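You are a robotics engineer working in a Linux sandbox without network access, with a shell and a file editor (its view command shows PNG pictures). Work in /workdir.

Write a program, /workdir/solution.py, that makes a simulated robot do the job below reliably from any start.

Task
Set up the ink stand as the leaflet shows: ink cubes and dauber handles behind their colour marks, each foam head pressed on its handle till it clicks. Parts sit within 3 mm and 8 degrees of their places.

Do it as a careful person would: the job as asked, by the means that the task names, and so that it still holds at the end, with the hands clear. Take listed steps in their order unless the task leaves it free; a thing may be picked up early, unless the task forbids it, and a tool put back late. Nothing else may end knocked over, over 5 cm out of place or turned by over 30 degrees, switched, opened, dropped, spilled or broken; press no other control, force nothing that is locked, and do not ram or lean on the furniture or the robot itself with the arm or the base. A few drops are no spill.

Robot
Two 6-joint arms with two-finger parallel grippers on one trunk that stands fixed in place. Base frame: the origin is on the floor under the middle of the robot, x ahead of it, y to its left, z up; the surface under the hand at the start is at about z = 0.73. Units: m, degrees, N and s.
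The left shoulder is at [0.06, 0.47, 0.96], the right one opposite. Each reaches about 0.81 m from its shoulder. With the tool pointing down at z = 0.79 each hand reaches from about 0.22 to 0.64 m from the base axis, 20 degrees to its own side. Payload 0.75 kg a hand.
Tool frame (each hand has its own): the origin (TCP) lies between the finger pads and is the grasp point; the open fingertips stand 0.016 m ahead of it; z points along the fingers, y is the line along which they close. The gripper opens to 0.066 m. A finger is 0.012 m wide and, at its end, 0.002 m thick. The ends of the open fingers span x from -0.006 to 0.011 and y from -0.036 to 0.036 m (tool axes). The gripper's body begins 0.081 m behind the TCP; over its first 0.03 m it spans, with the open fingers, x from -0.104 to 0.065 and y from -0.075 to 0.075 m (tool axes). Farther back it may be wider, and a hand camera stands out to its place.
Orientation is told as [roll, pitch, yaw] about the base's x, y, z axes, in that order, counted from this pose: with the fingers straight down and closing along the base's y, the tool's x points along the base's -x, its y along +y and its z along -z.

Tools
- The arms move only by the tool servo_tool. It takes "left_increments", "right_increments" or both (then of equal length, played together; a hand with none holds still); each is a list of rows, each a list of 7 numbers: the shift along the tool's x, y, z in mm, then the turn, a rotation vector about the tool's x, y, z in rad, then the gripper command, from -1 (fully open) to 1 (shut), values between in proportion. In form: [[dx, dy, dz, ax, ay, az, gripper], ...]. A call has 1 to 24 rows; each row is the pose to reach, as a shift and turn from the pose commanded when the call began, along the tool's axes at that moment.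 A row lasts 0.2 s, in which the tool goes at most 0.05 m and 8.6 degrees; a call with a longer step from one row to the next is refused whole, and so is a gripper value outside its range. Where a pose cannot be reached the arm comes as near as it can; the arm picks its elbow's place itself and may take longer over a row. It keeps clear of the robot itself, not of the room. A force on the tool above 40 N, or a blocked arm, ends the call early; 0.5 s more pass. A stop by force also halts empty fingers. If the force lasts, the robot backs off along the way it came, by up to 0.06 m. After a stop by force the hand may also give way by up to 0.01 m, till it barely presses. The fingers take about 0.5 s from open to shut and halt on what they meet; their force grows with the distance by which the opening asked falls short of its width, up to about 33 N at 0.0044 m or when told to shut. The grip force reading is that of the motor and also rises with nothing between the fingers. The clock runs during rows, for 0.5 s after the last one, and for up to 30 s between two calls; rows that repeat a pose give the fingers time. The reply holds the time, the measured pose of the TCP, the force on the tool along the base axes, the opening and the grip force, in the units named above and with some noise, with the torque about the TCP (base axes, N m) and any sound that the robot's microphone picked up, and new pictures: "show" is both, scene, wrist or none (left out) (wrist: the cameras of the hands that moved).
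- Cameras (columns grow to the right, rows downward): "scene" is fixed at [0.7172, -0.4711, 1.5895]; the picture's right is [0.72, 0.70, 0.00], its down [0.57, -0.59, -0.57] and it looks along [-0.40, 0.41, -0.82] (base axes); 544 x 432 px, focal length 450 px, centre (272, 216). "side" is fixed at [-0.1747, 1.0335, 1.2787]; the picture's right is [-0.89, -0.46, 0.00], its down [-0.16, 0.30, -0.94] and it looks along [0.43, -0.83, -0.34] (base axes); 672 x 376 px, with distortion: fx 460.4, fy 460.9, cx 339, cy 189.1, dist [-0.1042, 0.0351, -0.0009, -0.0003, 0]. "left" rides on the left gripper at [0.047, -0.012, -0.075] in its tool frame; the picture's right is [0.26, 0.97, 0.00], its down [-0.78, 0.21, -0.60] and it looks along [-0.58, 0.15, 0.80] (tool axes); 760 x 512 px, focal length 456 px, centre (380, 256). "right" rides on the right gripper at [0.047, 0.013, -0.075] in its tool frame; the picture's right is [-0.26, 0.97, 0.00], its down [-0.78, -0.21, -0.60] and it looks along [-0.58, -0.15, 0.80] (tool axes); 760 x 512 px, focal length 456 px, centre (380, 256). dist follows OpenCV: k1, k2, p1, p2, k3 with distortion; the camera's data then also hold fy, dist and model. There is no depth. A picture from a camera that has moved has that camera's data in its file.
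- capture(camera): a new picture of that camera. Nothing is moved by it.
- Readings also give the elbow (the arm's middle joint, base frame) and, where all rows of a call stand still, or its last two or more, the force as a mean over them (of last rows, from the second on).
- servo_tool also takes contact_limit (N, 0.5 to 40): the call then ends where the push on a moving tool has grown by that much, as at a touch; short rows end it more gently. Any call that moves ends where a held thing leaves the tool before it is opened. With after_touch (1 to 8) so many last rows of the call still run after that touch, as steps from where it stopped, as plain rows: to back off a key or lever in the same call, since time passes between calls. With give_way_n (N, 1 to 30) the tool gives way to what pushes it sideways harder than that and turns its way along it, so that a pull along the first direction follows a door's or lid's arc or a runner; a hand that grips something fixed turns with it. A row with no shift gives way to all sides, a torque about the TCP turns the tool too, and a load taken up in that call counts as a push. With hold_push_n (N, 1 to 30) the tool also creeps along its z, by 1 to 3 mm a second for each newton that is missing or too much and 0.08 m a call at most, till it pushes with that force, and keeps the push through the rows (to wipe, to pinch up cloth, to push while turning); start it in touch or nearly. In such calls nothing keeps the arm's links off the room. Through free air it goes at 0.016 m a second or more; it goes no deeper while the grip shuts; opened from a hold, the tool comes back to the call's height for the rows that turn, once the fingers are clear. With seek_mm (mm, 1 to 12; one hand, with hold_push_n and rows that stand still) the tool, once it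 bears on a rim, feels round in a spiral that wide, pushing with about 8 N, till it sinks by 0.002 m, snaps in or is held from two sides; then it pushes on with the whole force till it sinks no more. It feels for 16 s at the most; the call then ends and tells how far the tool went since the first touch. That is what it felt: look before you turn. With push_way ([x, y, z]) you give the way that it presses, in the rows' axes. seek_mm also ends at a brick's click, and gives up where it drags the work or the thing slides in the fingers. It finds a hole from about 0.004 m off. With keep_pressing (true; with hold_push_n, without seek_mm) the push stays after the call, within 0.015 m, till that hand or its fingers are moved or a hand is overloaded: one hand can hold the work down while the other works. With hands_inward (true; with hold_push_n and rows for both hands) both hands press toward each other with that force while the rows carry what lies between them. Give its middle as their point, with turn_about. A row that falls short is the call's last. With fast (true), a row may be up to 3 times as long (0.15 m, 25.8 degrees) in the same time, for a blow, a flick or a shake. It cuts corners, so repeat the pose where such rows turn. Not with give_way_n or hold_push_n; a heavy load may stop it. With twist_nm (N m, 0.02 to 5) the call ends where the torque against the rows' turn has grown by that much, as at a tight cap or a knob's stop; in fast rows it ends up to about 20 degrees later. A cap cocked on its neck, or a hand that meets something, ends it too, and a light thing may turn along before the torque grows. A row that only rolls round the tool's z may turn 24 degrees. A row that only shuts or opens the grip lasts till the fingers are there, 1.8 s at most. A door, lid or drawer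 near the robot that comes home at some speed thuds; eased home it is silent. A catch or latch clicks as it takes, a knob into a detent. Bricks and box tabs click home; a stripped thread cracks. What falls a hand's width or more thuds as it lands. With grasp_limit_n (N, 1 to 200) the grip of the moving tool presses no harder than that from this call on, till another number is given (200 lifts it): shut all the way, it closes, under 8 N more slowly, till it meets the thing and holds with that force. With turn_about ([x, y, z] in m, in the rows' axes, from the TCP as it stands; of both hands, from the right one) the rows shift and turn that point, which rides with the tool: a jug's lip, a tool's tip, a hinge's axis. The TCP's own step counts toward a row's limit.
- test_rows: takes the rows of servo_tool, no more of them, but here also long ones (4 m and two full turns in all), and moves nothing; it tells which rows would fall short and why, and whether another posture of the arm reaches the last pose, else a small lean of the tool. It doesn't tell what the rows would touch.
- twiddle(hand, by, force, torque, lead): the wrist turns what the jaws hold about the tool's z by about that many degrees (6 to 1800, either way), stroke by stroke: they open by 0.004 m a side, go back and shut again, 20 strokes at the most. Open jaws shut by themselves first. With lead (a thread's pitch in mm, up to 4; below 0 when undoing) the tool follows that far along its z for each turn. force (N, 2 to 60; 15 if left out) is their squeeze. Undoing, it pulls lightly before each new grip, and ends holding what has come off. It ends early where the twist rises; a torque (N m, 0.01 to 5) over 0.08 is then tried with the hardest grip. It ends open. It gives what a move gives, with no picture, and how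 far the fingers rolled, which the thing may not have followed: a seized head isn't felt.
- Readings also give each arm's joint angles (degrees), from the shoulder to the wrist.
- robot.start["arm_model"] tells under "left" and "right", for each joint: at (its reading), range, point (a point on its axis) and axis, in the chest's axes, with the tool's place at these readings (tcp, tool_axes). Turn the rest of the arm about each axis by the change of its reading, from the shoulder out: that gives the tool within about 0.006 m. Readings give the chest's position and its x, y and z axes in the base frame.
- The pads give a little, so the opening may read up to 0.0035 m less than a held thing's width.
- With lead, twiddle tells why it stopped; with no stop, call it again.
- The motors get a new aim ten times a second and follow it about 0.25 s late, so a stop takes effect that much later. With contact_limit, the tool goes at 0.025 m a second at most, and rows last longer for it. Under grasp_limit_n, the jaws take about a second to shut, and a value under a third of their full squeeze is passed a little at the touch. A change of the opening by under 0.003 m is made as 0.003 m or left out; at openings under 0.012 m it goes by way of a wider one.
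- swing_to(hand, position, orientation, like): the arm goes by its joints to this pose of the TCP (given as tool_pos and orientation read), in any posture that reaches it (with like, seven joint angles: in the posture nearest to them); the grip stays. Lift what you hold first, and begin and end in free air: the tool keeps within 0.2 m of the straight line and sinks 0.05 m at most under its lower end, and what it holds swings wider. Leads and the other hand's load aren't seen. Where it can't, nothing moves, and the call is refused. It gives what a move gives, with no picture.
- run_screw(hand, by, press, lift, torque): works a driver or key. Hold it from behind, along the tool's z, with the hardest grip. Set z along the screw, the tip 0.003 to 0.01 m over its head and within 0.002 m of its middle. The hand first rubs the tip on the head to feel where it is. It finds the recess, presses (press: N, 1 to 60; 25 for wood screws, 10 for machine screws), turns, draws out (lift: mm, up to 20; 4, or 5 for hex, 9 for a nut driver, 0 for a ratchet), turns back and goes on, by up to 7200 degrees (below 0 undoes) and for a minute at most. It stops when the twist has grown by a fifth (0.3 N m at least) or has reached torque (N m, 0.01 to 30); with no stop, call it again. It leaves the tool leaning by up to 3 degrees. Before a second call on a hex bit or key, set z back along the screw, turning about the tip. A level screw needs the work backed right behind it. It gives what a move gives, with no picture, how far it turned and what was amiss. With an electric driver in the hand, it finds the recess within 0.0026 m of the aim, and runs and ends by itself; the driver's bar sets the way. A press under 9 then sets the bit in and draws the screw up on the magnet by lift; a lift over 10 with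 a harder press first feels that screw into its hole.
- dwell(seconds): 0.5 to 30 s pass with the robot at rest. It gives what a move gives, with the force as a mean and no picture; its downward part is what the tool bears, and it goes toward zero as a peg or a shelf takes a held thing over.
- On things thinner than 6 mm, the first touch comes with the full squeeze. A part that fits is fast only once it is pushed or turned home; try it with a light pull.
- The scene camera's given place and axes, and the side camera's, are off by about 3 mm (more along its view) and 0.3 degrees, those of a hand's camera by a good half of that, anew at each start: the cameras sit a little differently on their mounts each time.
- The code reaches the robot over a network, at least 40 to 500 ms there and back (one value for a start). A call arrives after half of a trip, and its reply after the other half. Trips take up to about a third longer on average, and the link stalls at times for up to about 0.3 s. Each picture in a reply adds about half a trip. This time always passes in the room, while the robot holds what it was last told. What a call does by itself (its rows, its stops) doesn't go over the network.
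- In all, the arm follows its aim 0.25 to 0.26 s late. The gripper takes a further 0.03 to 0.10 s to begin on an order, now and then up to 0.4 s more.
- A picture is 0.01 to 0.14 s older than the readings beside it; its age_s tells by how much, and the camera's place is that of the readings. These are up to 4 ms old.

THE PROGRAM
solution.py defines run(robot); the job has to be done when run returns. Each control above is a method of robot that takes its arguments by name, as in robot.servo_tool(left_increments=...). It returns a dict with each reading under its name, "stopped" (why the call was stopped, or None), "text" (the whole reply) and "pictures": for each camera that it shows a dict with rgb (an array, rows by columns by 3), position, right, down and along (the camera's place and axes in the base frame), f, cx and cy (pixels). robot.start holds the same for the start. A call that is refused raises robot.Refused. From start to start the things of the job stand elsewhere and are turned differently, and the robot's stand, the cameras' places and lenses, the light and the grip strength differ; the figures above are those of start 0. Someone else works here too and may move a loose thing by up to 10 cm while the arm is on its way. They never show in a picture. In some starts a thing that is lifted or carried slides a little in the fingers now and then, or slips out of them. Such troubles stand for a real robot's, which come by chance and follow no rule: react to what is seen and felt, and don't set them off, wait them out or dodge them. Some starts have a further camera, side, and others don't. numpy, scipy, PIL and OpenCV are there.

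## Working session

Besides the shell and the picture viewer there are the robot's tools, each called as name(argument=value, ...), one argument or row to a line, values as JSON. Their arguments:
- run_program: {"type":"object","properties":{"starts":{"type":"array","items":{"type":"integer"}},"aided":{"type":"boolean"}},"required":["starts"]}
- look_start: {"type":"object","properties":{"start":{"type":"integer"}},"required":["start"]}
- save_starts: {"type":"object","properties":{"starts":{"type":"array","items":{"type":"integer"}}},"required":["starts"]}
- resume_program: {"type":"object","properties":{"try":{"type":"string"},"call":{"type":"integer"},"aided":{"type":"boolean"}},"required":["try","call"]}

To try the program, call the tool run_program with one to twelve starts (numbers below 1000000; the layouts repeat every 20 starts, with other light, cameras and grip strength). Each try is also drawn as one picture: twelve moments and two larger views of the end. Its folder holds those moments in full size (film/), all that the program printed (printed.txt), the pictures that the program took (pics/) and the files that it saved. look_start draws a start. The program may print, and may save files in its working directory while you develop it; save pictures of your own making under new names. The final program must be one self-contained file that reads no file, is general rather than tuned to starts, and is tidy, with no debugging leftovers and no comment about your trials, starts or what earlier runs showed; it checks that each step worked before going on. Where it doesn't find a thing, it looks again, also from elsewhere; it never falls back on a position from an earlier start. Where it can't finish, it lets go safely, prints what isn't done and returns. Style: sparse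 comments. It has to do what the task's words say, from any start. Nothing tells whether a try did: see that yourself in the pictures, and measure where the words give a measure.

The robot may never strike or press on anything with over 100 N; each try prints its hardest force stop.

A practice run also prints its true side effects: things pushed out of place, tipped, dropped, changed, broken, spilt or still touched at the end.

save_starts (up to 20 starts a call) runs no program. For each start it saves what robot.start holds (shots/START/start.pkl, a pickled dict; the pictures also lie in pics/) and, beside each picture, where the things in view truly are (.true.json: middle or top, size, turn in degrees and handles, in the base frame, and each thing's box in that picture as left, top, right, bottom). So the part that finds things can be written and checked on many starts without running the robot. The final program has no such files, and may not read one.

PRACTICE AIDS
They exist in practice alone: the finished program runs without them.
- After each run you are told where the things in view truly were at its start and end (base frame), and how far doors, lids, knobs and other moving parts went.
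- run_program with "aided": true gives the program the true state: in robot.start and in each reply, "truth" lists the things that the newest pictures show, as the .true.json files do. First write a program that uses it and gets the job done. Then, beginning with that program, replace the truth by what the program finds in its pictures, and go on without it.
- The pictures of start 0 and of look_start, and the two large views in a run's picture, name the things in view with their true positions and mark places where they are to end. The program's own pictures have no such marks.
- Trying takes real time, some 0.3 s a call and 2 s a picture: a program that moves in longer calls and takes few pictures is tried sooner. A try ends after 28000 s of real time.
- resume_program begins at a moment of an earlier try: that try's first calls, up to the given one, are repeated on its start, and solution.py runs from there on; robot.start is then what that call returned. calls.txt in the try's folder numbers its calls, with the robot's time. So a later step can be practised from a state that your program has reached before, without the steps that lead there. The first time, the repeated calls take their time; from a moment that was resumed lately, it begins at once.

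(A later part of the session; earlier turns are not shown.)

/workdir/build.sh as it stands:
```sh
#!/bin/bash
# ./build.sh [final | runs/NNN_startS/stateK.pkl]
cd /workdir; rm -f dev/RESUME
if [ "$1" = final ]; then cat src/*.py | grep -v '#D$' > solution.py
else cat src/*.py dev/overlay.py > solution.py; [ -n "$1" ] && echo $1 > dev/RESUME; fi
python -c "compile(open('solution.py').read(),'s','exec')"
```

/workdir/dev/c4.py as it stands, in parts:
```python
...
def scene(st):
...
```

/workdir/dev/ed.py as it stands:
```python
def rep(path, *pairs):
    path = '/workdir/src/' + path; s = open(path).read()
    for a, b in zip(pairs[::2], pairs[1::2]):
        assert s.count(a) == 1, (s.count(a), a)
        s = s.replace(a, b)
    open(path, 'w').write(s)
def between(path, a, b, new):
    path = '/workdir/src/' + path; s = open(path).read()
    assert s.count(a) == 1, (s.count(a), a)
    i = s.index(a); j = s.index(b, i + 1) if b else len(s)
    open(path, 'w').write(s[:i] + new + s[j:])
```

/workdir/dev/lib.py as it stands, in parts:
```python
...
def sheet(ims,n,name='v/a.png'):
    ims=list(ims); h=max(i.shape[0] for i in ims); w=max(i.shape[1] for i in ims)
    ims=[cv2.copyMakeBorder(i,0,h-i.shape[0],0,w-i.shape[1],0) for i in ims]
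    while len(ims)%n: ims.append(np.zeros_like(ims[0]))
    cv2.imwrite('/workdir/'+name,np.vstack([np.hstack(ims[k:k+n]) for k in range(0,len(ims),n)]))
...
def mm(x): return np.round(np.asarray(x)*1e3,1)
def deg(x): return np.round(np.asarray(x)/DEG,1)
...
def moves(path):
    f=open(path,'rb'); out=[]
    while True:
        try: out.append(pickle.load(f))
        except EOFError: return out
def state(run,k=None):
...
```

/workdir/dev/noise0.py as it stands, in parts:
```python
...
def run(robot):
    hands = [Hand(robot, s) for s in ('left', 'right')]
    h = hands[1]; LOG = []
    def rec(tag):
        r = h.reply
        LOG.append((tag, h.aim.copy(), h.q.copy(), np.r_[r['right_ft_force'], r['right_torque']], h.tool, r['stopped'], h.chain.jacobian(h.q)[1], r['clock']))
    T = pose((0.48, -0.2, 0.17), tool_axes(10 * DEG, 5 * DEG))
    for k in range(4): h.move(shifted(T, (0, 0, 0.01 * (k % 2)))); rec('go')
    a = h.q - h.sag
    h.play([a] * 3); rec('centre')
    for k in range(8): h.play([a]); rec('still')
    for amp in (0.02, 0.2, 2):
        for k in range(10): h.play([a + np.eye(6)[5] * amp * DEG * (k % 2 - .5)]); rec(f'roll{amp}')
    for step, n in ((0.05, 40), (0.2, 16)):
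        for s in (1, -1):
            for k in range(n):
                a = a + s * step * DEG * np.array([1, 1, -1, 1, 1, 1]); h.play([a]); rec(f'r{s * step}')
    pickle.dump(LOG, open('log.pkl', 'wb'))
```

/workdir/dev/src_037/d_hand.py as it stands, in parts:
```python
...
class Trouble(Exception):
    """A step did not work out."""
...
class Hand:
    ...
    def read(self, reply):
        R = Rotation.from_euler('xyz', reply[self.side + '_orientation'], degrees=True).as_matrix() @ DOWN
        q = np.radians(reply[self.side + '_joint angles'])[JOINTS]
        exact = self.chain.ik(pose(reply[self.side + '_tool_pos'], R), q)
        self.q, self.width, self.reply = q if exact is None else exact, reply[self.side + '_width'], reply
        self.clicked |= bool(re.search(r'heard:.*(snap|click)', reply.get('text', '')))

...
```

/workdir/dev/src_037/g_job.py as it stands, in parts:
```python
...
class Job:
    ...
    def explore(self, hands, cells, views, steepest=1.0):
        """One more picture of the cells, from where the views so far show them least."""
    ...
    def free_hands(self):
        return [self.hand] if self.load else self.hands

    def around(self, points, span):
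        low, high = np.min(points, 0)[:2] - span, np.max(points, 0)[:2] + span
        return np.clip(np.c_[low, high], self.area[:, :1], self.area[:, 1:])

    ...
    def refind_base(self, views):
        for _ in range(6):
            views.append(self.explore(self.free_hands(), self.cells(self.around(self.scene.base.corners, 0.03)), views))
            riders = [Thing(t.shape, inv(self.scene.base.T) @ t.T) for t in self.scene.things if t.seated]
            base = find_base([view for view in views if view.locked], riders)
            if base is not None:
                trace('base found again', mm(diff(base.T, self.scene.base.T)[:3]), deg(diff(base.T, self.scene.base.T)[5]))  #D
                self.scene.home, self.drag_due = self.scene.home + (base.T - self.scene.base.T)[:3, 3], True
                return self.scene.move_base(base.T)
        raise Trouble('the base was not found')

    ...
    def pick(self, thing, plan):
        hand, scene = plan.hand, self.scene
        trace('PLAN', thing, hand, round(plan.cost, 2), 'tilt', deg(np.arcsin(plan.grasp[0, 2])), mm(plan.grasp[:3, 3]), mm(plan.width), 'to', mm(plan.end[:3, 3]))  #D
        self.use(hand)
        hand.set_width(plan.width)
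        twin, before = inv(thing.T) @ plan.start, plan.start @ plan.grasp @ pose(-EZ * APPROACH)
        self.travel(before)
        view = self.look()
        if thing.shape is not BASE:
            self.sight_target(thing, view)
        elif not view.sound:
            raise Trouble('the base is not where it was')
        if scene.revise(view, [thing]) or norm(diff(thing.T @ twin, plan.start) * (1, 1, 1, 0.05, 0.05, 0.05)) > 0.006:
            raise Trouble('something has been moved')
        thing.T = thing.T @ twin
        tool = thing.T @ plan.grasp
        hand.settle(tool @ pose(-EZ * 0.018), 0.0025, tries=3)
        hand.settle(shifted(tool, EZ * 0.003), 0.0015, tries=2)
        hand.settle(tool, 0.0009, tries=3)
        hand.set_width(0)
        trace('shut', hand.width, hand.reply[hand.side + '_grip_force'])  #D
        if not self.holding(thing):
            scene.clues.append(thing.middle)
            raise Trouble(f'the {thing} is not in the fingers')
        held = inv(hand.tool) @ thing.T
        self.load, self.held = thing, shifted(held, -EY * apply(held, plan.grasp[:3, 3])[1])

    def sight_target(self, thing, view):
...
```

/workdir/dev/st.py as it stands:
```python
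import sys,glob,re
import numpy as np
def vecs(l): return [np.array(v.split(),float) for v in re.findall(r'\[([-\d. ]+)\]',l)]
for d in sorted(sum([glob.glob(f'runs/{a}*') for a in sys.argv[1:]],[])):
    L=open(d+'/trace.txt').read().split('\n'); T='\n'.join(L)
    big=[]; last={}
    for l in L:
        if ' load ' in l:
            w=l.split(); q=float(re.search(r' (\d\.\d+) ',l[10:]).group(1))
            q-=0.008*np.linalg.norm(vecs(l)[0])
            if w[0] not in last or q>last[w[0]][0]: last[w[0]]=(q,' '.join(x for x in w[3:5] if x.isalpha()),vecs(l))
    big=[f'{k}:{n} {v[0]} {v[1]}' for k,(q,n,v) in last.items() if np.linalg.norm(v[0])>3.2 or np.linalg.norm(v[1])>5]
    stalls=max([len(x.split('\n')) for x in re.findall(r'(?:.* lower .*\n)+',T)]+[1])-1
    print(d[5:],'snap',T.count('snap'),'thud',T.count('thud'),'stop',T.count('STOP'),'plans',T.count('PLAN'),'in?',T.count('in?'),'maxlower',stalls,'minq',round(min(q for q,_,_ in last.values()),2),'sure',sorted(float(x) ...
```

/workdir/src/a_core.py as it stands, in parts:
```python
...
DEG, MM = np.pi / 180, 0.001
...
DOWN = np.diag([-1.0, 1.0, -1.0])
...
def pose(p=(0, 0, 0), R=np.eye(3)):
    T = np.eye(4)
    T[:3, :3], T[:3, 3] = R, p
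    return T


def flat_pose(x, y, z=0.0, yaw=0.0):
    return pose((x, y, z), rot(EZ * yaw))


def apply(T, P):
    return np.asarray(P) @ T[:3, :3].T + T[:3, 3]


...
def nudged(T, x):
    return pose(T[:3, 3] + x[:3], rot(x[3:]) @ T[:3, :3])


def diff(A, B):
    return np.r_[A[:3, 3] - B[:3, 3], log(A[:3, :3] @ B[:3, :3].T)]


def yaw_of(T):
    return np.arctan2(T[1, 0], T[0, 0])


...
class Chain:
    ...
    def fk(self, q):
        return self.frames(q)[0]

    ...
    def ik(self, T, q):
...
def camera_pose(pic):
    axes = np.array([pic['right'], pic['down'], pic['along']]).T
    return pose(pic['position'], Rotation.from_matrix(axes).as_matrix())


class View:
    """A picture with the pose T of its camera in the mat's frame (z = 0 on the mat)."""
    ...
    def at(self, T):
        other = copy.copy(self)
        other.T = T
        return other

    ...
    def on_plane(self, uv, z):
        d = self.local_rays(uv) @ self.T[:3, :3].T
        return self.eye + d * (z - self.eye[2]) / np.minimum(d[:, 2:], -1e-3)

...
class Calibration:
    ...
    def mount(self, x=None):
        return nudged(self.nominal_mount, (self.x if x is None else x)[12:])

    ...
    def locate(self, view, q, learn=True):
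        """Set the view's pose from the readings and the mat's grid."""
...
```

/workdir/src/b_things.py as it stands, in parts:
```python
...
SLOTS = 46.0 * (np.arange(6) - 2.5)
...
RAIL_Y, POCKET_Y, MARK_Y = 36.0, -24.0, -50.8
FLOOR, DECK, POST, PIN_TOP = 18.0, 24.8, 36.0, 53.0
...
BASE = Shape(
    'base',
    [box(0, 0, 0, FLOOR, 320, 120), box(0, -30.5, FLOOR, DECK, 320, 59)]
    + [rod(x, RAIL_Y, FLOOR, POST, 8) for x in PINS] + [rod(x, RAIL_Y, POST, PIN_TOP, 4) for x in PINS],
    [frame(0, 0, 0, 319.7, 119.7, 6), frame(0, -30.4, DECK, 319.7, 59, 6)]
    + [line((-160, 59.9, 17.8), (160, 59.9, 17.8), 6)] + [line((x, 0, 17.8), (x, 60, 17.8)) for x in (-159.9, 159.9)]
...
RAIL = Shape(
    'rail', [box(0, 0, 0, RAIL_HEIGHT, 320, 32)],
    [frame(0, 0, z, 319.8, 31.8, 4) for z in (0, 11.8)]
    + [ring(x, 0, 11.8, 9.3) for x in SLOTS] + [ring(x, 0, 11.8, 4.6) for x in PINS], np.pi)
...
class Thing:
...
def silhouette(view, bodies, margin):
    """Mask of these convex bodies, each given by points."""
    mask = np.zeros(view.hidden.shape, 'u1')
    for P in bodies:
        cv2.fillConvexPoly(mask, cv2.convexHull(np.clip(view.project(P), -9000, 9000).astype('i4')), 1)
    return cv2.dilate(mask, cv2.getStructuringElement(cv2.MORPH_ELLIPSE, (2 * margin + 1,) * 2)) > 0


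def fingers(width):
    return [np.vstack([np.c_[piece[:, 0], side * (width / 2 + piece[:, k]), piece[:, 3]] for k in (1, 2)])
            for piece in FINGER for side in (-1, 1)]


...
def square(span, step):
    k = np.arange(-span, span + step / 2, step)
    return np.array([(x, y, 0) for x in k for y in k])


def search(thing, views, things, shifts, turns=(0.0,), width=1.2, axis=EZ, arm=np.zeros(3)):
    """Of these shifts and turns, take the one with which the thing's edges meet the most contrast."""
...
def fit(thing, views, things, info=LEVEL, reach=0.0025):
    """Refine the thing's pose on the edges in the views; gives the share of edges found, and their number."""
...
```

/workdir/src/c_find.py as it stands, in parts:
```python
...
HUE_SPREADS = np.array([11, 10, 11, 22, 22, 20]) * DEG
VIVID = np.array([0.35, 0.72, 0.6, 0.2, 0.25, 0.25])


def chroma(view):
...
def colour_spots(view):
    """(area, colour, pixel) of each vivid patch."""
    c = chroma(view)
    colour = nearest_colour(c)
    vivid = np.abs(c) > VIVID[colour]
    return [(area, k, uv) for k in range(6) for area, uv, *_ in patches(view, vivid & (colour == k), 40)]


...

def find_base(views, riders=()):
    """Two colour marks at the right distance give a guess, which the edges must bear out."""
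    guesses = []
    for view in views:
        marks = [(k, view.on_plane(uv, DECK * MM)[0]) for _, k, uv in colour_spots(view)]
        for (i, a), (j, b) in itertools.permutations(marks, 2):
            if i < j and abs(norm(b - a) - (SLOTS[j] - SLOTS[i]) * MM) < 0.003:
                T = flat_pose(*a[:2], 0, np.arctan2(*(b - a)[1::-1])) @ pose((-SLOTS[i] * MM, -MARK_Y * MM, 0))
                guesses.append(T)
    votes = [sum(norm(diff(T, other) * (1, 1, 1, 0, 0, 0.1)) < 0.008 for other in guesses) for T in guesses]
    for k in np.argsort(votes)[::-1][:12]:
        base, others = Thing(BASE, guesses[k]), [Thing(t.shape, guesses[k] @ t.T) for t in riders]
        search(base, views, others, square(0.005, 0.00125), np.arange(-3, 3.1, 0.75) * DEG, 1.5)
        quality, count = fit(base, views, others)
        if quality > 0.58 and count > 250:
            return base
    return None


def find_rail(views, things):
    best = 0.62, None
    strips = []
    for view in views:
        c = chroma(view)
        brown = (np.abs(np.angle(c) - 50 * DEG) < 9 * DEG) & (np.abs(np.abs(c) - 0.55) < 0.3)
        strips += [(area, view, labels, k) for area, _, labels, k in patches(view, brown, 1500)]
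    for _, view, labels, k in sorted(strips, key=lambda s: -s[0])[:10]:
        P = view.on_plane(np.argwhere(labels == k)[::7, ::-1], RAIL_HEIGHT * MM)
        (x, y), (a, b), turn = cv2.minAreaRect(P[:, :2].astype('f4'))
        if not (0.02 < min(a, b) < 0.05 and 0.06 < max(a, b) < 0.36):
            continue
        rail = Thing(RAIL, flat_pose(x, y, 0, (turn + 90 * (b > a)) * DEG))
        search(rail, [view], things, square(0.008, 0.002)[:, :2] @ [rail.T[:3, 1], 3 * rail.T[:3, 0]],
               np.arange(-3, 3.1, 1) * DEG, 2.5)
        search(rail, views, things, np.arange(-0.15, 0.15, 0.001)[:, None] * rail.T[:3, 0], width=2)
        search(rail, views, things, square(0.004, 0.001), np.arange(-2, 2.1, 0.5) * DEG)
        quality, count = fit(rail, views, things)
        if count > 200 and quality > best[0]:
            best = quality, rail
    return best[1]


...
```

```bash
cd /workdir && python dev/st.py 038 | cut -c1-330; n=$(grep -n TROUBLE runs/038_start600023/trace.txt | head -1 | cut -d: -f1); sed -n "$((n-14)),$((n+85))p" runs/038_start600023/trace.txt | grep -v " way \|settle" | cut -c1-170
```

```text
038_start420023 snap 6 thud 0 stop 0 plans 27 in? 19 maxlower 6 minq 0.65 sure [-0.16, -0.15, 0.41] | [] []
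038_start600001 snap 6 thud 0 stop 0 plans 27 in? 19 maxlower 8 minq 0.66 sure [-0.15, 0.51, 0.51] | ['269 the yellow head is not where it was'] ['136:yellow handle [ 2.9 -0.  -2. ] [-0.   3.   0.1]']
038_start600023 snap 6 thud 0 stop 0 plans 28 in? 19 maxlower 9 minq 0.65 sure [-0.15, 0.44, 0.49] | ['38 the base is not where it was', '55 the base was not found', '72 the base was not found'] ['552:red cube [0.4 0.3 3.9] [0.  2.6 0.5]']
038_start600047 snap 6 thud 0 stop 0 plans 25 in? 19 maxlower 8 minq 0.62 sure [-0.25, -0.15, 0.51] | ['381 the red cube is not where it was'] ['363:yellow head [-2.5  0.4  2.1] [-0.3 -0.9  0.2]']
038_start600064 snap 6 thud 0 stop 0 plans 24 in? 19 maxlower 7 minq 0.66 sure [0.42, 0.52, 0.55] | [] []
038_start600085 snap 6 thud 0 stop 0 plans 21 in? 19 maxlower 6 minq 0.6 sure [0.44, 0.5, 0.53] | [] []
038_start600108 snap 6 thud 0 stop 0 plans 20 in? 19 maxlower 5 minq 0.66 sure [0.44, 0.55, 0.56] | [] []
038_start600129 snap 6 thud 0 stop 0 plans 20 in? 19 maxlower 5 minq 0.64 sure [-0.12, -0.08, -0.07] | [] ['111:yellow handle [-3.2  0.2 -1.6] [-0.  -0.3  0. ]']
038_start600150 snap 6 thud 0 stop 0 plans 21 in? 19 maxlower 5 minq 0.61 sure [0.43, 0.46, 0.46] | [] []
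038_start600171 snap 6 thud 0 stop 0 plans 21 in? 19 maxlower 7 minq 0.65 sure [0.5, 0.55, 0.55] | [] []
038_start600192 snap 6 thud 0 stop 0 plans 24 in? 19 maxlower 5 minq 0.62 sure [0.38, 0.55, 0.58] | [] []
038_start600215 snap 6 thud 0 stop 0 plans 22 in? 19 maxlower 5 minq 0.6 sure [0.39, 0.52, 0.52] | [] ['438:purple cube [0.4 0.3 3.7] [-0.3  1.3  0.4]']
  28   66 checkpoint 28
  28   70 effort 1.0
  28   70 PLAN rail right hand 0.1 tilt 0.0 [ 2.5  0.  18.5] 56.0 to [371.6 -27.8  36. ]
  31   80   base 0.17 [-0.4  0.6  0.3] [0.  0.  0.1] 2
  31   80 target rail 0.92 225 [-0.1 -0.  -0. ] True
  36   86 shut 0.0311 21.6
  38   91   base 0.05 [ 0.3 -0.1  0.2] [ 0.1 -0.  -0. ] 2
  38   91 load rail 0.81 189 [ 0.   0.1 -0.3] [ 0.1 -0.3  0.1] [ 2.5  0.2 12.4]
  38   91 TROUBLE the base is not where it was
  41   97   base 0.12 [ 0.7 -0.1  0.2] [ 0.1  0.  -0.2] 2
  43  102   base 0.06 [0.6 0.1 0. ] [-0.  0.  0.] 2
  45  106   base 0.08 [0.2 0.4 0.1] [-0.  0.  0.] 2
  47  111   base 0.16 [-0.2 -1.4 -1. ] [-0.1  0.  -0.1] 1
  47  111   base 0.15 [ 0.4 -1.4 -0.8] [-0.1  0.  -0.1] 0
  49  115   base 0.12 [-0.5  1.1 -0.1] [-0.  0. -0.] 2
  51  119   base 0.09 [-0.4 -0.5 -0.2] [ 0.  -0.  -0.1] 2
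  53  124   base 0.12 [-0.6  0.2 -0. ] [-0. -0. -0.] 2
  55  128 TROUBLE the base was not found
  58  134   base 0.07 [-0.1 -0.4 -0. ] [-0. -0. -0.] 2
  60  138   base 0.18 [-0.  -0.3 -0.1] [ 0. -0.  0.] 2
  62  142   base 0.1 [-1.  -0.1 -0.5] [ 0.   0.  -0.1] 2
  64  146   base 0.11 [-0.6 -0.9  0.1] [-0.  -0.   0.1] 2
  66  150   base 0.17 [ 0.3 -1.7 -1. ] [-0.1  0.   0.1] 1
  66  150   base 0.15 [ 0.4 -1.2 -0.6] [-0.   0.   0.1] 0
  68  154   base 0.12 [-0.4 -0.2 -0.1] [ 0.  0. -0.] 2
  72  163   base 0.09 [-0.1 -0.3 -0.1] [ 0.   0.  -0.1] 2
  72  163 TROUBLE the base was not found
  75  168   base 0.09 [-0.8 -0.5 -0.1] [-0.  -0.   0.1] 2
  77  172   base 0.08 [-0.1 -0.5 -0.1] [ 0.  0. -0.] 2
  79  177   base 0.1 [0.3 0.3 0.1] [-0.  0.  0.] 2
  81  180   base 0.11 [-0.5 -0.  -0.1] [-0.  -0.  -0.1] 0
  83  185   base 0.12 [-0.3 -0.2 -0.1] [ 0. -0.  0.] 2
  85  189   base 0.08 [ 0.  -0.1  0. ] [-0.   0.   0.1] 2
  85  189 base found again [30.1 -0.6 -0. ] 1.5
  88  196 load rail 0.84 188 [ 0.4 -0.2 -0.6] [-0.   0.1  0. ] [ 3.  -0.  11.8]
  93  201 target rail 0.9 233 [ 0.4 -0.   0. ] True
  93  201 checkpoint 93
  93  201 effort 2.8
  93  201 PLAN rail left hand 0.36 tilt 8.0 [-24.1   0.   19.9] 56.0 to [401.8 -29.3  36. ]
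  97  208   base 0.58 [ 0.2 -0.3  0. ] [ 0.  0. -0.] 2
  97  208 target rail 0.9 245 [ 0.   0.2 -0. ] True
 102  214 shut 0.0315 21.3
 104  218   base 0.82 [-0.2  0.5  0.3] [ 0.1 -0.1  0. ] 2
 104  218 load rail 0.81 242 [0.3 0.  0.1] [-0.3 -0.1  0.1] [-22.6  -0.   15.7]
 107  222   lower [0. 0.] [ 0.  -0.8 16.3] [-8.  8.  2.]
 108  222   lower [0. 0.] [ 0.  -0.7 16.1] [-2.  3.  3.]
 109  224   lower [-0.3  0.9] [ 0.4 -1.  15.8] [ 2. -4.  4.]
 110  226   lower [-0.4  0.4] [ 0.4 -1.  15.4] [ 3. -4.  5.]
 111  228   lower [0.1 1.7] [ 0.4 -0.9 15.3] [ 1. -2. -1.]
 112  230   lower [-1.6  0.7] [ 0.5 -0.8 15.3] [0. 1. 1.]
 113  232   lower [0.8 0. ] [ 0.4 -1.  15.2] [-13.  17.   6.]
 114  236   lower [-0.9  2.8] [-0.4  0.6 11.3] [ 16. -22.  -4.]
 115  238   lower [0. 0.] [-0.7  0.5  0.1] [-11.  15.   2.]
 116  240   base 0.76 [-0.1  0.   0.4] [ 0.1 -0.1  0.1] 2
 116  240 load rail 0.78 237 [-0.3 -0.1  0.4] [ 0.3 -0.2 -0.1] [-22.8  -0.1  16.1]
 116  240 in? [-0.4 -0.  -0.5] [-0.3  0.2  0. ] False
 119  243   base 0.8 [0.1 0.2 0.5] [ 0.2 -0.1  0. ] 2
 119  243 seated rail 0.76 240 [-0.4 -0.  -0.5] [-0.3  0.2  0. ] None sure 0.72
 119  243 checkpoint 119
 119  244 effort 2.8
 119  246 PLAN red handle left hand 0.01 tilt 0.0 [ 2.5  0.  71. ] 48.0 to [337.6  25.6   0. ]
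```

```bash
cd /workdir && ls runs/038_start600023/pics | sed -n 30,80p | grep png | tr '\n' ' '; python - <<'E'
import cv2,glob,numpy as np
exec(open('/workdir/dev/lib.py').read())
fs=sorted(glob.glob('runs/038_start600023/pics/*_right.png'))
print([f.split('/')[-1] for f in fs[:32]])
ims=[cv2.resize(cv2.imread(f),None,fx=.42,fy=.42,interpolation=cv2.INTER_AREA) for f in fs[7:31]]
sheet(ims,6)
E
grep -h "   base 0\.[0-3]" runs/0{25,26,27,28,34,35,37,38}*/trace.txt | wc -l; for d in runs/0{25,26,27,28,34,35,37,38}*; do n=$(grep -c "   base 0\.[0-3]" $d/trace.txt); [ $n -gt 0 ] && echo "$d $n $(grep -c 'base found again' $d/trace.txt) $(grep -A1 '   base 0\.[0-3]' $d/trace.txt | grep -B1 target | grep -o 'base 0\.[0-9]*' | tr '\n' ' ')"; done
```

```text
033_right.png 036_right.png 040_right.png 049_right.png 053_right.png 056_right.png 058_right.png 061_right.png 063_right.png 066_right.png 068_right.png 071_right.png 075_right.png 078_right.png 080_right.png 083_right.png 085_right.png 088_right.png 090_right.png 093_right.png 096_right.png 099_right.png 101_right.png 104_right.png 106_right.png 109_right.png ['000_right.png', '023_right.png', '026_right.png', '028_right.png', '031_right.png', '033_right.png', '036_right.png', '040_right.png', '049_right.png', '053_right.png', '056_right.png', '058_right.png', '061_right.png', '063_right.png', '066_right.png', '068_right.png', '071_right.png', '075_right.png', '078_right.png', '080_right.png', '083_right.png', '085_right.png', '088_right.png', '090_right.png', '093_right.png', '096_right.png', '099_right.png', '101_right.png', '104_right.png', '106_right.png', '109_right.png', '112_right.png']
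39
runs/025_start10074 3 0 
runs/025_start11075 7 1 
runs/026_start16060 1 0 
runs/026_start20064 1 0 
runs/027_start35063 1 0 
runs/028_start100064 1 0 
runs/037_start420023 1 0 base 0.36 
runs/038_start600023 24 1 base 0.17 
```

View /workdir/v/a.png

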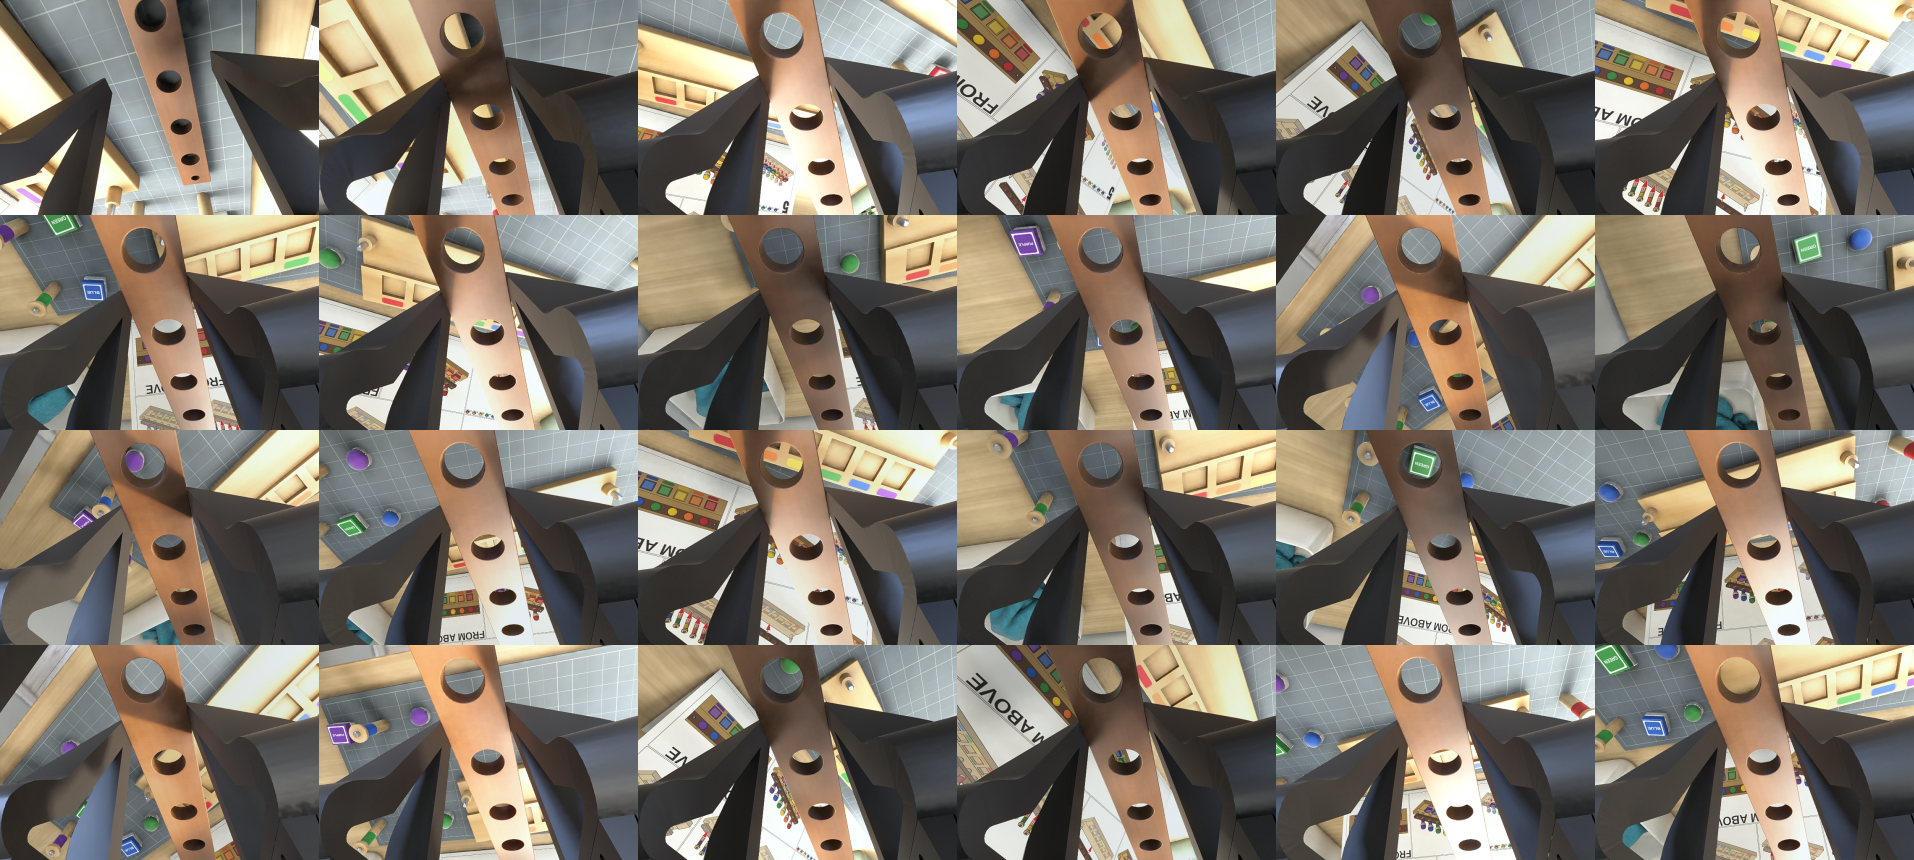

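```bash
cd /workdir && cat > dev/t4.py <<'E'
exec(open('/workdir/dev/lib.py').read())
run='038_start600023'; d='runs/'+run
job=state(run,28); hand=job.hands[1]; after=state(run,93); true=after.scene.base
ms=moves(d+'/moves.pkl'); cal=hand.cal
fs=sorted(glob.glob(d+'/pics/*_right.json'))[9:32]
views=[]
held=pose((0.0025,0,0.0185),DOWN); held=inv(held)
for f in fs:
    pic=json.load(open(f)); pic['rgb']=cv2.imread(f[:-4]+'png')[:,:,::-1]
    cands=[m[5] for m in ms if m[1]=='right' and m[0]<95]
    near=cands[np.argmin([norm(diff(hand.chain.fk(q)@cal.nominal_mount,camera_pose(pic))) for q in cands])]
    q=hand.chain.ik(camera_pose(pic)@inv(cal.nominal_mount),near)
    v=View(pic,None); v.q=q; v.hidden=silhouette(v.at(cal.mount()),fingers(0.031),11); cal.locate(v,q)
    v.hidden|=silhouette(v,[Thing(RAIL,v.T@inv(cal.mount())@held).corners],25)
    views.append(v)
    marks=[(k,area,apply(inv(true.T),v.on_plane(uv,DECK*MM)[0])/MM) for area,k,uv in colour_spots(v)]
    t=copy.copy(true)
    print(f[-14:],v.locked,np.round(fit(t,[v],[]),2),[(k,int(a),round(float(p[0]-SLOTS[k]),1),round(float(p[1]-MARK_Y),1)) for k,a,p in marks if abs(p[0]-SLOTS[k])<25 and abs(p[1]-MARK_Y)<25],len(marks))
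pickle.dump((views,true.T),open('/tmp/v600023.pkl','wb'))
E
python dev/t4.py
```

```text
053_right.json True [ 0.87 81.  ] [(0, 459, -0.6, -0.8)] 5
056_right.json True [ 0.97 16.  ] [] 0
058_right.json True [  0.72 108.  ] [] 0
061_right.json True [  0.85 239.  ] [(3, 164, 11.7, 2.3), (4, 585, -1.3, 1.9), (5, 115, -7.2, 4.4)] 12
063_right.json True [  0.81 232.  ] [(3, 871, 0.6, -0.5)] 5
066_right.json True [ 0.82 11.  ] [] 9
068_right.json True [  0.79 213.  ] [(0, 722, 0.7, -0.5)] 4
071_right.json True [ 0.57 34.  ] [] 0
075_right.json True [ 0.85 75.  ] [] 3
078_right.json True [ 0.73 77.  ] [] 4
080_right.json True [  0.73 111.  ] [(1, 145, -0.4, 13.6)] 5
083_right.json True [  0.77 114.  ] [] 3
085_right.json True [  0.85 244.  ] [(3, 290, 9.8, 1.8), (4, 726, -0.4, 1.2), (5, 349, -2.6, 3.3)] 12
088_right.json True [  0.75 305.  ] [] 4
090_right.json True [0. 0.] [] 2
093_right.json True [  0.78 130.  ] [] 8
096_right.json True [ 0.84 92.  ] [(5, 46, -13.4, 2.3)] 6
099_right.json True [0. 0.] [] 2
101_right.json True [  0.78 106.  ] [] 0
104_right.json True [  0.84 128.  ] [] 4
106_right.json True [ 0.76 37.  ] [] 4
109_right.json True [  0.82 257.  ] [(3, 825, 0.5, -0.4), (4, 774, 0.6, -0.4), (5, 252, -10.6, -0.6)] 6
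112_right.json True [0.87 9.  ] [] 0
```

```bash
cd /workdir && python - <<'E'
exec(open('/workdir/dev/ed.py').read())
between('c_find.py','def find_base(','def find_rail(','''def find_base(views, last=None, riders=()):
    """Two colour marks, or one and the base's last pose, give a guess, which the edges must bear out."""
    def support(T):
        borne_out = {k for k, a in marks if norm(apply(T, places[k]) - a) < 0.005}
        return len(borne_out) - (0 if last is None else 12 * norm((T - last)[:2, 3]))

    places = MM * np.array([(x, MARK_Y, DECK) for x in SLOTS])
    marks = [(k, view.on_plane(uv, DECK * MM)[0]) for view in views for _, k, uv in colour_spots(view)]
    leads = [(i, a, np.arctan2(*(b - a)[1::-1])) for (i, a), (j, b) in itertools.permutations(marks, 2)
             if i < j and abs(norm(b - a) - norm(places[j] - places[i])) < 0.003]
    leads += [(i, a, yaw_of(last)) for i, a in marks if last is not None]
    guesses = sorted((flat_pose(*a, yaw) @ pose(-places[i]) for i, a, yaw in leads), key=support)
    for _ in range(12):
        if not guesses:
            break
        base, others = Thing(BASE, guesses[-1]), [Thing(t.shape, guesses[-1] @ t.T) for t in riders]
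        guesses = [T for T in guesses if norm(diff(T, base.T) * (1, 1, 1, 0, 0, 0.1)) > 0.003]
        search(base, views, others, square(0.005, 0.00125), np.arange(-3, 3.1, 0.75) * DEG, 1.5)
        quality, count = fit(base, views, others)
        if quality > 0.58 and count > 250:
            return base
    return None


''')
rep('g_job.py','''        for _ in range(6):
            views.append(self.explore(self.free_hands(), self.cells(self.around(self.scene.base.corners, 0.03)), views))
            riders = [Thing(t.shape, inv(self.scene.base.T) @ t.T) for t in self.scene.things if t.seated]
            base = find_base([view for view in views if view.locked], riders)
            if base is not None:
''','''        last = self.scene.base.T
        riders = [Thing(t.shape, inv(last) @ t.T) for t in self.scene.things if t.seated]
        marks = apply(last, MM * np.array([(x, MARK_Y, DECK) for x in SLOTS]))
        for k in range(10):
            views.append(self.explore(self.free_hands(), self.cells(self.around(marks, 0.03 + 0.01 * k)), views))
            base = find_base([view for view in views if view.locked], last, riders)
            if base is not None:
''','''self.scene.home + (base.T - self.scene.base.T)[:3, 3], True''','''self.scene.home + (base.T - last)[:3, 3], True''',
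'''        if thing.shape is not BASE:
            self.sight_target(thing, view)
        elif not view.sound:
            raise Trouble('the base is not where it was')
''','''        if not view.sound and self.tries[thing.shape, thing.colour] < 4:
            raise Trouble('the base is not where it was')
        if thing.shape is not BASE:
            self.sight_target(thing, view)
''')
rep('g_job.py','''        marks = apply(last, MM * np.array([(x, MARK_Y, DECK) for x in SLOTS]))
        for k in range(10):
            views.append(self.explore(self.free_hands(), self.cells(self.around(marks, 0.03 + 0.01 * k)), views))
''','''        for k in range(10):
            cells = self.cells(self.around(apply(last, MARKS), 0.03 + 0.01 * k))
            views.append(self.explore(self.free_hands(), cells, views))
''')
s=open('/workdir/src/c_find.py').read()
s=s.replace("    places = MM * np.array([(x, MARK_Y, DECK) for x in SLOTS])\n","").replace('places[','MARKS[')
s=s.replace("VIVID = np.array([0.35, 0.72, 0.6, 0.2, 0.25, 0.25])\n","VIVID = np.array([0.35, 0.72, 0.6, 0.2, 0.25, 0.25])\nMARKS = MM * np.array([(x, MARK_Y, DECK) for x in SLOTS])\n")
open('/workdir/src/c_find.py','w').write(s)
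E
cat > dev/t5.py <<'E'
exec(open('/workdir/dev/lib.py').read())
views,true=pickle.load(open('/tmp/v600023.pkl','rb'))
last=state('038_start600023',28).scene.base.T
for lastT in (last, nudged(last,np.r_[-0.03,0.07,0,0,0,0.25])):
  for a in (0,4,8,13,16):
    for n in range(3,11):
        t0=time.time(); b=find_base(views[a:a+n],lastT)
        if b: print(a,n,mm(diff(b.T,true)[:2]),deg(diff(b.T,true)[5]),round(time.time()-t0,1)); break
    else: print(a,'none')
E
python dev/t5.py;  R=$(cat /tmp/R); (timeout 400 python dev/sv2.py 0 1.0 $R > /tmp/new10.txt 2>&1 &) ; timeout 400 python dev/sv2.py 0 1.3 $R > /tmp/new13.txt 2>&1; sleep 5; cat /tmp/new10.txt /tmp/new13.txt | grep -c "ok', .* ok'\] \[\]";  cat /tmp/new10.txt /tmp/new13.txt | grep -v "ok', .* ok'\] \[\]"
```

```text
0 4 [-0.4 -0.1] 0.2 0.3
4 3 [0.1 0.1] -0.1 0.2
8 5 [-0.2 -0.1] 0.1 0.8
13 9 [-0.   0.1] -0.0 0.6
16 6 [-0. -0.] -0.0 0.4
0 4 [-0.4 -0.1] 0.2 0.3
4 3 [0.1 0.1] -0.1 0.2
8 5 [-0.2 -0.1] 0.1 0.9
13 9 [-0.   0.1] 0.0 0.5
16 6 [-0. -0.] -0.0 0.4
30
handle 24±0.7 1.26 | 55±1.4 1.22 | 79±1.1 1.28 | 150±2.8 0.67 | 243±2.1 0.85 | 314±1.6 0.71
head 27±0.6 0.74 | 47±1.5 0.62 | 73±2.3 0.61 | 140±1.8 0.31 | 255±1.1 0.36 | 317±4.1 0.33
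cube 25±1.1 0.95 | 51±3.1 0.84 | 75±1.9 0.84 | 151±1.9 0.56 | 242±2.5 0.77 | 316±1.7 0.65
handle 24±0.7 1.30 | 55±3.1 1.24 | 79±3.0 1.30 | 150±3.1 0.68 | 242±2.0 0.87 | 315±1.7 0.73
head 27±0.9 0.63 | 45±2.9 0.42 | 71±4.6 0.44 | 141±1.5 0.34 | 256±1.4 0.35 | 317±3.7 0.34
cube 26±1.7 0.82 | 51±3.0 0.97 | 76±4.0 0.91 | 152±3.2 0.55 | 244±2.2 0.76 | 316±3.8 0.66
```

```bash
cd /workdir && sed -n 26,36p runs/038_start600023/calls.txt | cut -c1-120; grep -n "def resumed" -A22 dev/overlay.py; ./build.sh runs/038_start600023/state28.pkl && python dev/lint.py
```

```text
26 49.1 s servo_tool
27 52.1 s servo_tool
28 52.9 s servo_tool
29 62.6 s servo_tool
30 66.6 s servo_tool
31 67.4 s servo_tool
32 69.7 s servo_tool
33 71.5 s servo_tool
34 73.1 s servo_tool
35 74.7 s servo_tool
36 76.1 s servo_tool
32:def resumed(job, robot):
33-    path = '/workdir/dev/RESUME'
34-    if not os.path.exists(path): return job
35-    name = open(path).read().strip()
36-    class U(pickle.Unpickler):
37-        def persistent_load(self, k):
38-            kind, n = k.split(':')
39-            return SHAPES[n] if kind == 'shape' else robot if kind == 'robot' else globals()[n]
40-    CALLS[0] = int(name.split('state')[-1][:-4])
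41-    return U(open('/workdir/' + name, 'rb')).load()
42-class _Spy:
43-    def __init__(self, robot): self._r = robot
44-    def __getattr__(self, k):
45-        v = getattr(self._r, k)
46-        if k in ('start', 'Refused'): return v
47-        def call(*a, **kw):
48-            CALLS[0] += 1
49-            r = v(*a, **kw)
50-            if r.get('stopped'): trace('STOP', r['stopped'])
51-            heard = [l for l in r['text'].split('\n') if 'sound' in l or 'heard' in l]
52-            if heard: trace('SOUND', heard)
53-            return r
54-        return call
unused globals ['MARK_Y', 'PLAYS', 'SHOWN', '_init', 'shape']
unknown attrs ['Refused', '__module__', 'as_matrix', 'as_rotvec', 'default_rng', 'exists', 'integers', 'servo_tool', 'step', 'swing_to', 'uniform']
unused methods/attrs ['persistent_id', 'persistent_load']
long lines [1947, 1950, 1951, 1957, 1988]
```

resume_program(
  try="038_start600023",
  call=28,
)

```text
start 600023: the program ran to its end; ended at 1067 s after 552 calls; force stops 0; side effects: none; picture: runs/039_start600023/film.png
truly, at the start (base frame, m): ink stand base middle [0.404, -0.037, 0.765], turned 96.0 degrees; dauber rail middle [0.292, -0.034, 0.745], turned -89.0 degrees; ink cube middle [0.272, 0.242, 0.75], turned -83.0 degrees; dauber handle middle [0.377, 0.175, 0.775], turned -89.0 degrees; ink cube middle [0.467, 0.308, 0.75], turned -83.0 degrees; dauber handle middle [0.473, 0.244, 0.775], turned -89.0 degrees; ink cube middle [0.282, 0.307, 0.75], turned -95.0 degrees; dauber handle middle [0.287, 0.175, 0.775], turned -89.0 degrees; ink cube middle [0.378, -0.31, 0.75], turned -81.0 degrees; dauber handle middle [0.472, -0.373, 0.775], turned -89.0 degrees; ink cube middle [0.481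, -0.307, 0.75], turned -102.0 degrees; dauber handle middle [0.285, -0.306, 0.775], turned -89.0 degrees; ink cube middle [0.288, -0.372, 0.75], turned -95.0 degrees; dauber handle middle [0.379, -0.372, 0.775], turned -89.0 degrees; foam head middle [0.475, 0.175, 0.751], turned -89.0 degrees; foam head middle [0.367, 0.243, 0.751], turned -89.0 degrees
truly, at the end (base frame, m): ink stand base middle [0.434, -0.037, 0.765], turned 97.0 degrees; dauber rail middle [0.398, -0.042, 0.781], turned -83.0 degrees; ink cube middle [0.473, -0.148, 0.768], turned -83.0 degrees; dauber handle middle [0.412, -0.156, 0.793], turned -71.0 degrees; ink cube middle [0.467, -0.103, 0.768], turned -83.0 degrees; dauber handle middle [0.407, -0.111, 0.793], turned -107.0 degrees; ink cube middle [0.461, -0.057, 0.768], turned -83.0 degrees; dauber handle middle [0.401, -0.065, 0.793], turned -93.0 degrees; ink cube middle [0.454, -0.011, 0.768], turned -83.0 degrees; dauber handle middle [0.395, -0.019, 0.793], turned -72.0 degrees; ink cube middle [0.449, 0.034, 0.768], turned -83.0 degrees; dauber handle middle [0.39, 0.026, 0.793], turned -59.0 degrees; ink cube middle [0.444, 0.079, 0.768], turned -83.0 degrees; dauber handle middle [0.383, 0.072, 0.793], turned -52.0 degrees; foam head middle [0.412, -0.156, 0.835], turned -118.0 degrees; foam head middle [0.407, -0.111, 0.835], turned -94.0 degrees
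the base is not where it was
The ink stand is set up.
```

```bash
cd /workdir && ./build.sh final && python dev/lint.py; grep -n "trace\|show(\|#D\|checkpoint\|resumed\|open(\|truth\|pickle\|import os" solution.py; awk 'length>120' solution.py | wc -l; wc -l solution.py; grep -n "#" solution.py | cut -c1-170; cp solution.py dev/final_040.py; ls dev/RESUME 2>&1
```

```text
unused globals ['MARK_Y', 'shape']
unknown attrs ['Refused', 'as_matrix', 'as_rotvec', 'servo_tool', 'step', 'swing_to']
unused methods/attrs []
long lines []
0
1895 solution.py
30:# ---------------------------------------------------------------- geometry
130:# ---------------------------------------------------------------- pictures
145:        self.grey = 0j  # the tint that the mat has for this camera
147:        self.burnt = smooth > np.maximum(np.percentile(smooth[::3, ::3], 99.8, (0, 1)) - 12, 195)  # in each channel
357:# ---------------------------------------------------------------- shapes (in mm)
484:# Convex pieces of a finger in the tool frame, as (x, inner y, outer y, z), y counted from the opening.
504:# ---------------------------------------------------------------- fitting shapes to pictures
625:# ---------------------------------------------------------------- finding things
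726:TELLING = {HANDLE: COLLAR * MM, HEAD: 0.011, CUBE: 0.023}  # height of the edges that show best from above
788:# ---------------------------------------------------------------- one arm
808:    SAG = np.array([0, 2.45, 2.0, 8, 3, 0]) * DEG  # per metre of lever
820:        # Rows count from the commanded pose, so command one that is known.
979:# ---------------------------------------------------------------- planning grasps and ways
985:# The gripper's body is a cross: the finger rail, a block ahead of it and the camera's stalk behind.
1031:    point: tuple  # where the pads go
1032:    depth: float  # how far the fingertips reach past that point
1034:    gaps: tuple  # opening beyond the width, when taking and when letting go
1035:    entry: float  # how deep it goes into its place
1053:    grasp: np.ndarray  # the tool in the thing's frame
1055:    start: np.ndarray  # the thing where it is taken
1056:    end: np.ndarray  # and where it is put
1206:    if norm((here - goal)[:2, 3]) > 0.05:  # keep above the loose parts, wherever they may have got to
1228:# ---------------------------------------------------------------- what is where
1231:TRUNK_AHEAD, TRUNK_BELOW = 0.122, 0.124  # the trunk's upper front edge, from the shoulders
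1238:        self.caution = 1.0  # share of the usual room that the hand keeps
1386:# ---------------------------------------------------------------- the job
1395:        self.hand = self.load = self.held = None  # the hand at work, what it holds, and that in its tool frame
1397:        self.handicaps = collections.defaultdict(collections.Counter)  # for hands that failed to put a part in
1399:    # ---- moving and looking
1535:    # ---- handling
1831:    # ---- the order of work
ls: cannot access 'dev/RESUME': No such file or directory
```

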